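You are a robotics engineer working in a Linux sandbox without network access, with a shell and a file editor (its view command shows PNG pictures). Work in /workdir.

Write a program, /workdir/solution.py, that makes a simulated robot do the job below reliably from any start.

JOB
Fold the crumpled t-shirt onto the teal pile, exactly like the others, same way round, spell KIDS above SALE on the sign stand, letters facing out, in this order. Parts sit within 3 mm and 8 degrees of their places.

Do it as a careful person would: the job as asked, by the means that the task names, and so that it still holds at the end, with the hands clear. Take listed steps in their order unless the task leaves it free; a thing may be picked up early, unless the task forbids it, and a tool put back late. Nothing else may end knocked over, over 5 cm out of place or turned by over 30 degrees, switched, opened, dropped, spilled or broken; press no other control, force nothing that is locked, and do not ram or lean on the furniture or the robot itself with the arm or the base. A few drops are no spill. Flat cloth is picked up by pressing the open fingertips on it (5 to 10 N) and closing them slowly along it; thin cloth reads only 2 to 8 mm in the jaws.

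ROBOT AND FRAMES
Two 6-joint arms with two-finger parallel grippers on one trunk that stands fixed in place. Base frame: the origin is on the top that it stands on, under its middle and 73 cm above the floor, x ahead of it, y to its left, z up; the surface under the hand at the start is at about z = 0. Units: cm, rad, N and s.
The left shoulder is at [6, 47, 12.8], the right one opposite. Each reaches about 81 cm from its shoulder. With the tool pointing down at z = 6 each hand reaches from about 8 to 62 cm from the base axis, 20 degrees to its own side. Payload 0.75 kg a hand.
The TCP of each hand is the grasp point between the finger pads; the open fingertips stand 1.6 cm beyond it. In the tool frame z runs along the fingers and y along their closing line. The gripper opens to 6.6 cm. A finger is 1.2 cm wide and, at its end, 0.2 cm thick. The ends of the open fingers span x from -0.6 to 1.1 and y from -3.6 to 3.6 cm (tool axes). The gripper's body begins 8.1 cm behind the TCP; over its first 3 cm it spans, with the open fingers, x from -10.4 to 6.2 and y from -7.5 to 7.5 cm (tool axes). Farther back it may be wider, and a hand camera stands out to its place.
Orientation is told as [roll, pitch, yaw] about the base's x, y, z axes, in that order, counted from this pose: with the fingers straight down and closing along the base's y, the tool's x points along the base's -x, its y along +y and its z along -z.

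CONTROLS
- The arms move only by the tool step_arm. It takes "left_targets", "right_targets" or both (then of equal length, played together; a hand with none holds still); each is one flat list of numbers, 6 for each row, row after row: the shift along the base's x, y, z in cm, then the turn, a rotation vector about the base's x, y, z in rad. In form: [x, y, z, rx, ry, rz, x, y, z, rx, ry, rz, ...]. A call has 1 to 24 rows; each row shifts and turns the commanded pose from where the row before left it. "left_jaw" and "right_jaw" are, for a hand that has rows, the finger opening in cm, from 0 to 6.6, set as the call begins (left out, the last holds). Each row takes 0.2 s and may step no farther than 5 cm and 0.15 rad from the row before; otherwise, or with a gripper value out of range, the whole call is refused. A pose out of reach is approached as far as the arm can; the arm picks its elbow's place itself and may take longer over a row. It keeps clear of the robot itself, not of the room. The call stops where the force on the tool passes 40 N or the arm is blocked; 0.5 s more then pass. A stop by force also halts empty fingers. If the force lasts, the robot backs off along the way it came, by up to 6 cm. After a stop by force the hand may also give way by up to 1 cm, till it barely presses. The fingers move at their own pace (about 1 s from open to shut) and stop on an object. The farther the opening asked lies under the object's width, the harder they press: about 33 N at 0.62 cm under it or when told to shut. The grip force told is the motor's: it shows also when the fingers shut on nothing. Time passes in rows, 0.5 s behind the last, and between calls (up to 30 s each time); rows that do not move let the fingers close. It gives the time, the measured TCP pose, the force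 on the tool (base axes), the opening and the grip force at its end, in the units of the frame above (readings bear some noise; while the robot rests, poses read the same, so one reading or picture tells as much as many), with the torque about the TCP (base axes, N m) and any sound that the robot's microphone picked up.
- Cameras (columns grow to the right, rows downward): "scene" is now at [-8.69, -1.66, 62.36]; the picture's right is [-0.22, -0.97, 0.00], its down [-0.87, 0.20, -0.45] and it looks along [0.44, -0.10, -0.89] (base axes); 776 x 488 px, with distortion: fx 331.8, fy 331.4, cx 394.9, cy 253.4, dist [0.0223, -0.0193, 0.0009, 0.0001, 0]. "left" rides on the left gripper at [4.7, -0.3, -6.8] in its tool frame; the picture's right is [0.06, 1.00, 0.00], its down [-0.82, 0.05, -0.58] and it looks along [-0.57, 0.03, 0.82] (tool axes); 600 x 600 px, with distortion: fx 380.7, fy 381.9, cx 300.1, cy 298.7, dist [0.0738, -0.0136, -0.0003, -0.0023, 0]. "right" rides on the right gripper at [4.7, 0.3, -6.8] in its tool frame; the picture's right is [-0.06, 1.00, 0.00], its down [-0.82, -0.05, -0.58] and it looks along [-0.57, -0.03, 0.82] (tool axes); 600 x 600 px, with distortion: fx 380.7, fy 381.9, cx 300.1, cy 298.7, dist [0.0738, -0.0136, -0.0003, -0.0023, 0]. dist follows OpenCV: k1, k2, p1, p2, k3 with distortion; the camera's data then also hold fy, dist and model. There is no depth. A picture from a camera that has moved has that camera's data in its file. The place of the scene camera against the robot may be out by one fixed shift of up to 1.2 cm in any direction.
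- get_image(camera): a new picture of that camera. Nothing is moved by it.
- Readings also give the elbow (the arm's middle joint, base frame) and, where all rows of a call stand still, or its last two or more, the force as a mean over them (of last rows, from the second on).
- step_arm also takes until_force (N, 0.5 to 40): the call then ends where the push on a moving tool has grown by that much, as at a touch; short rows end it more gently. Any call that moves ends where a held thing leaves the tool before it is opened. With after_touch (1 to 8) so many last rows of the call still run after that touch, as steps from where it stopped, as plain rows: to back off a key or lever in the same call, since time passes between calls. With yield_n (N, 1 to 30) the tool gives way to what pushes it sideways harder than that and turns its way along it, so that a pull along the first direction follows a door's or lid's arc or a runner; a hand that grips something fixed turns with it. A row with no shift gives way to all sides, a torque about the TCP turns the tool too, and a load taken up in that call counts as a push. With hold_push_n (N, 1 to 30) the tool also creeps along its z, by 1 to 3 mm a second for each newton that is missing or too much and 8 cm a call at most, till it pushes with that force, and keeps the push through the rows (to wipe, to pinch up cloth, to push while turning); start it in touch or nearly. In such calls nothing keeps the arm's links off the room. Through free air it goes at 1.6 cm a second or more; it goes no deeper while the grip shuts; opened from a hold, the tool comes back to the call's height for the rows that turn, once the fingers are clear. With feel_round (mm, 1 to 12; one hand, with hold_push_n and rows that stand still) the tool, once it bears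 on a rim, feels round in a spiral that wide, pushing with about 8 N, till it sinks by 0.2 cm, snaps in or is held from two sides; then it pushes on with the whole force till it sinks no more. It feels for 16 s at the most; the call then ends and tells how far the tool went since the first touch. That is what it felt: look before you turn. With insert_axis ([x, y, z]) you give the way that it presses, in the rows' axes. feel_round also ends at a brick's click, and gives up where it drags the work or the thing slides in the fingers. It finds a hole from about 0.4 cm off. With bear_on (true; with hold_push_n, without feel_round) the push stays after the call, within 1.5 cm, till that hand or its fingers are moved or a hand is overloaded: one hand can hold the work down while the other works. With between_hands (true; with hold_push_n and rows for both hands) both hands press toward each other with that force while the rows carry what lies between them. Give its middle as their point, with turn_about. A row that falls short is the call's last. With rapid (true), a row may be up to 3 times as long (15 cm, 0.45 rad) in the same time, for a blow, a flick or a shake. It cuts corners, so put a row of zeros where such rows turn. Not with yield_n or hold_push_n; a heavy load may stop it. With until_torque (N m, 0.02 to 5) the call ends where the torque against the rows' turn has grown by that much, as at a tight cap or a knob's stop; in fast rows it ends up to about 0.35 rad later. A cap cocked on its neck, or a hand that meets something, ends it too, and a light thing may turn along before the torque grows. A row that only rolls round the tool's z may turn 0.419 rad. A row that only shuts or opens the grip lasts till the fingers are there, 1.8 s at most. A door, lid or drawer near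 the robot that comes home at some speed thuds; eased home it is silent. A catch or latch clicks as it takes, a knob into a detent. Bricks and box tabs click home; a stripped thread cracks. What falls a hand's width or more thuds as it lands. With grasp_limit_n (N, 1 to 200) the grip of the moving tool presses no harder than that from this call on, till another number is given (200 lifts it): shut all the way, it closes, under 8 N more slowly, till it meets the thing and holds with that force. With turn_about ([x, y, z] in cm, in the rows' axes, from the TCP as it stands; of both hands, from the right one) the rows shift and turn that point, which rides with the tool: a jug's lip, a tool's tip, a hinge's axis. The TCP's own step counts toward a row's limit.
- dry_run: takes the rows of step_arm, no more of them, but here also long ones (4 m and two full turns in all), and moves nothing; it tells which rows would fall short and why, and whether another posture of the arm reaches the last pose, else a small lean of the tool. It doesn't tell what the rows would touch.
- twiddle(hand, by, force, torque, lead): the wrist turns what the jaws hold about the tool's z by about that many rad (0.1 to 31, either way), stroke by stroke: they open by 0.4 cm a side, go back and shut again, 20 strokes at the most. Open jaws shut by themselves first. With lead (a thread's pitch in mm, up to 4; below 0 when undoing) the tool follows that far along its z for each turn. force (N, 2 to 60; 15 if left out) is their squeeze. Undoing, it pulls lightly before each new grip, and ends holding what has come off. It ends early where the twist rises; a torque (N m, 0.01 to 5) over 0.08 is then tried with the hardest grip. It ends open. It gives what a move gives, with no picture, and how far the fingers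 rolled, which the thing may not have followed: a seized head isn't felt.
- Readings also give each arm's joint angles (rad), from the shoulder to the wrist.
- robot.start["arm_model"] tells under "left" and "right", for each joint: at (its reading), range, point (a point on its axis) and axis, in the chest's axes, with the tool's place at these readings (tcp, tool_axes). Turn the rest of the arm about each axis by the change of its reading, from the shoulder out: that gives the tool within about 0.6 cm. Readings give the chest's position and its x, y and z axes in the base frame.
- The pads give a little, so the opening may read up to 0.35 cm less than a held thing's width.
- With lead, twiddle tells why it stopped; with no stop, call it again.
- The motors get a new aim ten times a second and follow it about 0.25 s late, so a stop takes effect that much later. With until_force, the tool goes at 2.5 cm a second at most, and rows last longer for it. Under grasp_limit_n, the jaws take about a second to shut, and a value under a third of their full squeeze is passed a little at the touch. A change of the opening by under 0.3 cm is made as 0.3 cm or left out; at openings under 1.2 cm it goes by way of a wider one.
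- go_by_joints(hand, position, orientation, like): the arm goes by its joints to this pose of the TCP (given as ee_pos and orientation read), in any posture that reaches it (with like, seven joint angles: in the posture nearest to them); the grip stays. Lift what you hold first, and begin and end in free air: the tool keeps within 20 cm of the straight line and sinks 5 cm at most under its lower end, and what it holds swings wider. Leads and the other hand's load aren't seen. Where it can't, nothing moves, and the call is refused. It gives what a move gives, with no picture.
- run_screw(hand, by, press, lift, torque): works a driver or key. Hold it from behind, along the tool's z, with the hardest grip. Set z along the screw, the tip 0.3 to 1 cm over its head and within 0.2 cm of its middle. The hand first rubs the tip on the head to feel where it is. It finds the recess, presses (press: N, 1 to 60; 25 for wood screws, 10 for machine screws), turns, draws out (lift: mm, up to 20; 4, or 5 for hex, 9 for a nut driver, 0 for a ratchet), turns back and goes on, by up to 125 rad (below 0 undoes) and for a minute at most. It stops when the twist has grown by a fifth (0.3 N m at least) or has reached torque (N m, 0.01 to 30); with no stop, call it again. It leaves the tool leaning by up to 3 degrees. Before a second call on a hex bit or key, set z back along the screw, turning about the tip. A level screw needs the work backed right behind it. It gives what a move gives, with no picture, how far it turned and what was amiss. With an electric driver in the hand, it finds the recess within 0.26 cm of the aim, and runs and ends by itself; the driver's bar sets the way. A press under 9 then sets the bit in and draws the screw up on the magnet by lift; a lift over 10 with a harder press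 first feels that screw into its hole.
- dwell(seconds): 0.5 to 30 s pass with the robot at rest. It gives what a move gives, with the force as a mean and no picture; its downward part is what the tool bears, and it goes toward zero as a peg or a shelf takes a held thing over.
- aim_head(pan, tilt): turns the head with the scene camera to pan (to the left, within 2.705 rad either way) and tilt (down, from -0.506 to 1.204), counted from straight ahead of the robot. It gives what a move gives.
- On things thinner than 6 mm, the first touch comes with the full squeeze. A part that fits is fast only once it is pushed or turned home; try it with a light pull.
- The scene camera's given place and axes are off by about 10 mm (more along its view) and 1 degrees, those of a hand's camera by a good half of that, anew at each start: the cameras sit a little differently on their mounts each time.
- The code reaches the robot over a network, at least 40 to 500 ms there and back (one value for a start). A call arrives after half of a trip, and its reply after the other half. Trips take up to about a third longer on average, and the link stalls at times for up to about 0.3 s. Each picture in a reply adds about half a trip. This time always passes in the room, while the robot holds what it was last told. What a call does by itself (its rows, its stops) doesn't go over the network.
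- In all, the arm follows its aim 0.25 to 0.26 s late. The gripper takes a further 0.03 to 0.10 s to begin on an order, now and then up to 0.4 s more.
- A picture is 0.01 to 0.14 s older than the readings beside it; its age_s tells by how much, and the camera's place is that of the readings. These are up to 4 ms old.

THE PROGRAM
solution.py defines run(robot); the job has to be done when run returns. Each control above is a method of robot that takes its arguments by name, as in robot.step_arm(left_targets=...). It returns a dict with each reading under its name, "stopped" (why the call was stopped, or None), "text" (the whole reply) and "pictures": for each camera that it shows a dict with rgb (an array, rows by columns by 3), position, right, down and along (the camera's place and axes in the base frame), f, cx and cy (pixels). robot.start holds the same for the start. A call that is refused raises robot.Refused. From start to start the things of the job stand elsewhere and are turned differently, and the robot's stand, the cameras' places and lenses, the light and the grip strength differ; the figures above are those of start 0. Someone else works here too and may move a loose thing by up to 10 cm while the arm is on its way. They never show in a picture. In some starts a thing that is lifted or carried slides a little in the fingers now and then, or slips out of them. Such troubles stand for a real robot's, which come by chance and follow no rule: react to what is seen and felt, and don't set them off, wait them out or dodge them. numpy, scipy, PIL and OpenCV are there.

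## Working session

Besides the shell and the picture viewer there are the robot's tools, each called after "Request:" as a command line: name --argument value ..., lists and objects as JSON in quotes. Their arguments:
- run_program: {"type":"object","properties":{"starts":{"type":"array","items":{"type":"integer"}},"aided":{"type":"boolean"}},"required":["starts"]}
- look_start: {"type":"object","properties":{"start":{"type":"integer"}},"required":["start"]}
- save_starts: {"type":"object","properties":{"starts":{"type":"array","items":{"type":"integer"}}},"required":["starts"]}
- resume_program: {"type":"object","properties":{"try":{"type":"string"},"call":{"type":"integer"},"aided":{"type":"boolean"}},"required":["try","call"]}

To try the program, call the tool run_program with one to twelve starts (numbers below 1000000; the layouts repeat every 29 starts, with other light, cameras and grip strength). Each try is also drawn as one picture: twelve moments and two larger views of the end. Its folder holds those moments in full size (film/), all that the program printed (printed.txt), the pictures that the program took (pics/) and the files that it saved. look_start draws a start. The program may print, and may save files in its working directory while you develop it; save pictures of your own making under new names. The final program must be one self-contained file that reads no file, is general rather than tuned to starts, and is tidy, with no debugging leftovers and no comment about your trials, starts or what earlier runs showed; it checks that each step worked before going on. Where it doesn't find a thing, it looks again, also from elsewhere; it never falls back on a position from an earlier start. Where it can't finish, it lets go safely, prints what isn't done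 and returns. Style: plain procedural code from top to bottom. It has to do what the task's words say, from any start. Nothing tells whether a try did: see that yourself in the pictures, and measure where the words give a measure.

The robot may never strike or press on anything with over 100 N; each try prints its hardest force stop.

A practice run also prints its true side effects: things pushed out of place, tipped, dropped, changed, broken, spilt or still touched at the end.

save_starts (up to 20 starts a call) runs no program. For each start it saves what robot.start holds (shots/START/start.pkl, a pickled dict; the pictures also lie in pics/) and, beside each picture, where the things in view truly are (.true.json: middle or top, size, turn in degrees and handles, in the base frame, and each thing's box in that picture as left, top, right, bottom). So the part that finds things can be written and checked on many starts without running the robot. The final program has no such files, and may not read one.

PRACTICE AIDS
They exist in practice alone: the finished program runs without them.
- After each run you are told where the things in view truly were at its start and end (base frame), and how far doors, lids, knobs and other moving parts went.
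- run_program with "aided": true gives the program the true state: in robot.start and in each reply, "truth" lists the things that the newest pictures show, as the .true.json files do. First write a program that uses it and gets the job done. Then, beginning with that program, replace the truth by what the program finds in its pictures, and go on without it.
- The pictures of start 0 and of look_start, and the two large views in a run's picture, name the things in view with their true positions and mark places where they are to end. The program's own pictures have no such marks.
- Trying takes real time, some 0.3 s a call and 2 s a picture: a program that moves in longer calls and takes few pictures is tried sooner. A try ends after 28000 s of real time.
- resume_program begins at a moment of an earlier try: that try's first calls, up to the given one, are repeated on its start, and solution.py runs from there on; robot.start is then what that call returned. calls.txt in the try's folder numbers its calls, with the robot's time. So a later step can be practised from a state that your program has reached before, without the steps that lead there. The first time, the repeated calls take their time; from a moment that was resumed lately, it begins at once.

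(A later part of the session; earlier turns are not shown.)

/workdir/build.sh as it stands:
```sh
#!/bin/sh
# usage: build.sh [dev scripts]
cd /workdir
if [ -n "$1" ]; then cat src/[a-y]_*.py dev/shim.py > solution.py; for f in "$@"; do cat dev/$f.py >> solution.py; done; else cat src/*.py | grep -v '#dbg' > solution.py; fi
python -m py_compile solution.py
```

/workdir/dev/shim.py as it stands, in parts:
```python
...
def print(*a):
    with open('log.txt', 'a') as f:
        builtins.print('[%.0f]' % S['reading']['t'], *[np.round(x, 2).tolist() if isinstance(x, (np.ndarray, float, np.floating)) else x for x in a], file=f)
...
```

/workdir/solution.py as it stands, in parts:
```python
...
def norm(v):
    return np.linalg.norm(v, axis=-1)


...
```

View /workdir/runs/074_start320/film.png

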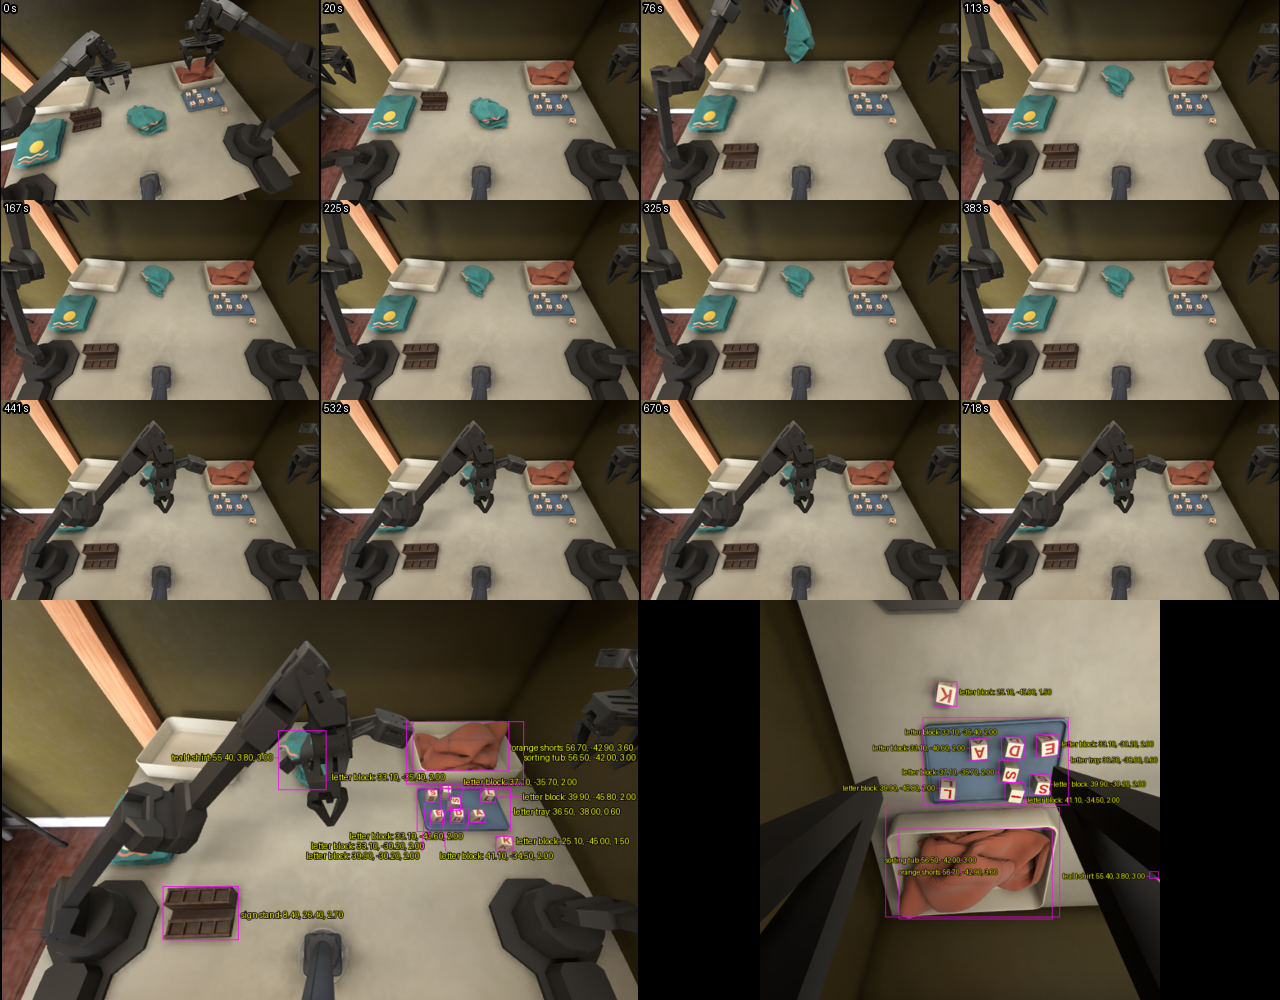

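```bash
cd /workdir; ./build.sh; cmp solution.py dev/final_074.py && echo same-as-final; grep -nE "\b(4[2-9]|5[0-9])\)" solution.py | cut -c1-170 | head; grep -nE "dbg|truth|dump|open\(|pickle|imwrite|np\.save|np\.load|Late" solution.py; grep -nE "^(import|from) " solution.py; grep -n "^POCKETS" solution.py; mkdir -p /tmp/chk && cp solution.py /tmp/chk && cd /tmp/chk && python -c "
import solution, numpy as np
print('imports', callable(solution.run), solution.PATIENCE)
R={328:([33.7,25.1],-72,[[37.7,21.3],[30.4,25.7],[31.4,22.7],[32.4,19.6],[34.8,30.5],[35.8,27.4],[36.7,24.4],[29.5,28.9]]),
357:([33.1,24.8],-71,[[37.3,21.1],[30.0,25.4],[31.0,22.3],[32.0,19.3],[34.2,30.2],[35.2,27.2],[36.3,24.1],[28.9,28.4]]),
307:([38.2,31.8],-93,[[35.7,36.7],[35.5,33.5],[35.3,30.3],[35.1,27.2],[41.3,36.4],[41.1,33.2],[40.9,30.0],[40.7,26.8]])}
for k,(c,a,B) in R.items():
    a=np.radians(a+180); L=(np.array(B)-c)@np.array([[np.cos(a),-np.sin(a)],[np.sin(a),np.cos(a)]])
    print(k,'largest miss cm',max(np.linalg.norm(np.array(solution.POCKETS)[:,:2]-p,axis=1).min() for p in L).round(2))
"; python -m pyflakes /workdir/solution.py 2>&1 | head -5
```

```text
same-as-final
119:    return ((span > 14) & (span < np.interp(point[2], (10, 45), (58.5, 54))) & (wrist[:, 0] > 1.8 + .235 * abs(wrist[:, 1]))
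382:         + [((-6.8, 6.8), (y + dy - .25, y + dy + .25), (z, z + .7)) for y, z in TIERS for dy in (-1.55, 1.55)]
383:         + [((x - .3, x + .3), (y - 1.3, y + 1.3), (z, z + .44)) for y, z in TIERS for x in np.arange(-2, 3) * PITCH])
466:    grid = level_grid((-6, 58), (-30, 66), 2.5, .5)
486:    plain, shiny = (green < .58) & (red > 1.1 * green), (green < .64 * table) & (red > green + .025)
520:    grid = level_grid((8, 58), (-62, 0), 1, .5)
780:    carry({LEFT: [(*S['aim'][LEFT][:2], 14), (45, S['lane'] + 4, 42), (23, S['lane'], 2.5)]})
797:    apart = np.clip(norm(fingertip(LEFT) - fingertip(RIGHT)), 20, 43)
799:    apart = stretch(40, 40, apart, 45)
800:    face_down = print_shows(curtain(40, 14, (14, 42)))
1:import itertools
2:import re
3:import time
4:import cv2
5:import numpy as np
6:from scipy.ndimage import binary_fill_holes, gaussian_filter1d
7:from scipy.optimize import least_squares, minimize
8:from scipy.spatial.transform import Rotation as Rot
384:POCKETS = [np.array([x * PITCH, y, z]) for y, z in TIERS for x in (1.5, .5, -.5, -1.5)]
imports True 20000
328 largest miss cm 0.18
357 largest miss cm 0.1
307 largest miss cm 0.08
python3.13: No module named pyflakes
```

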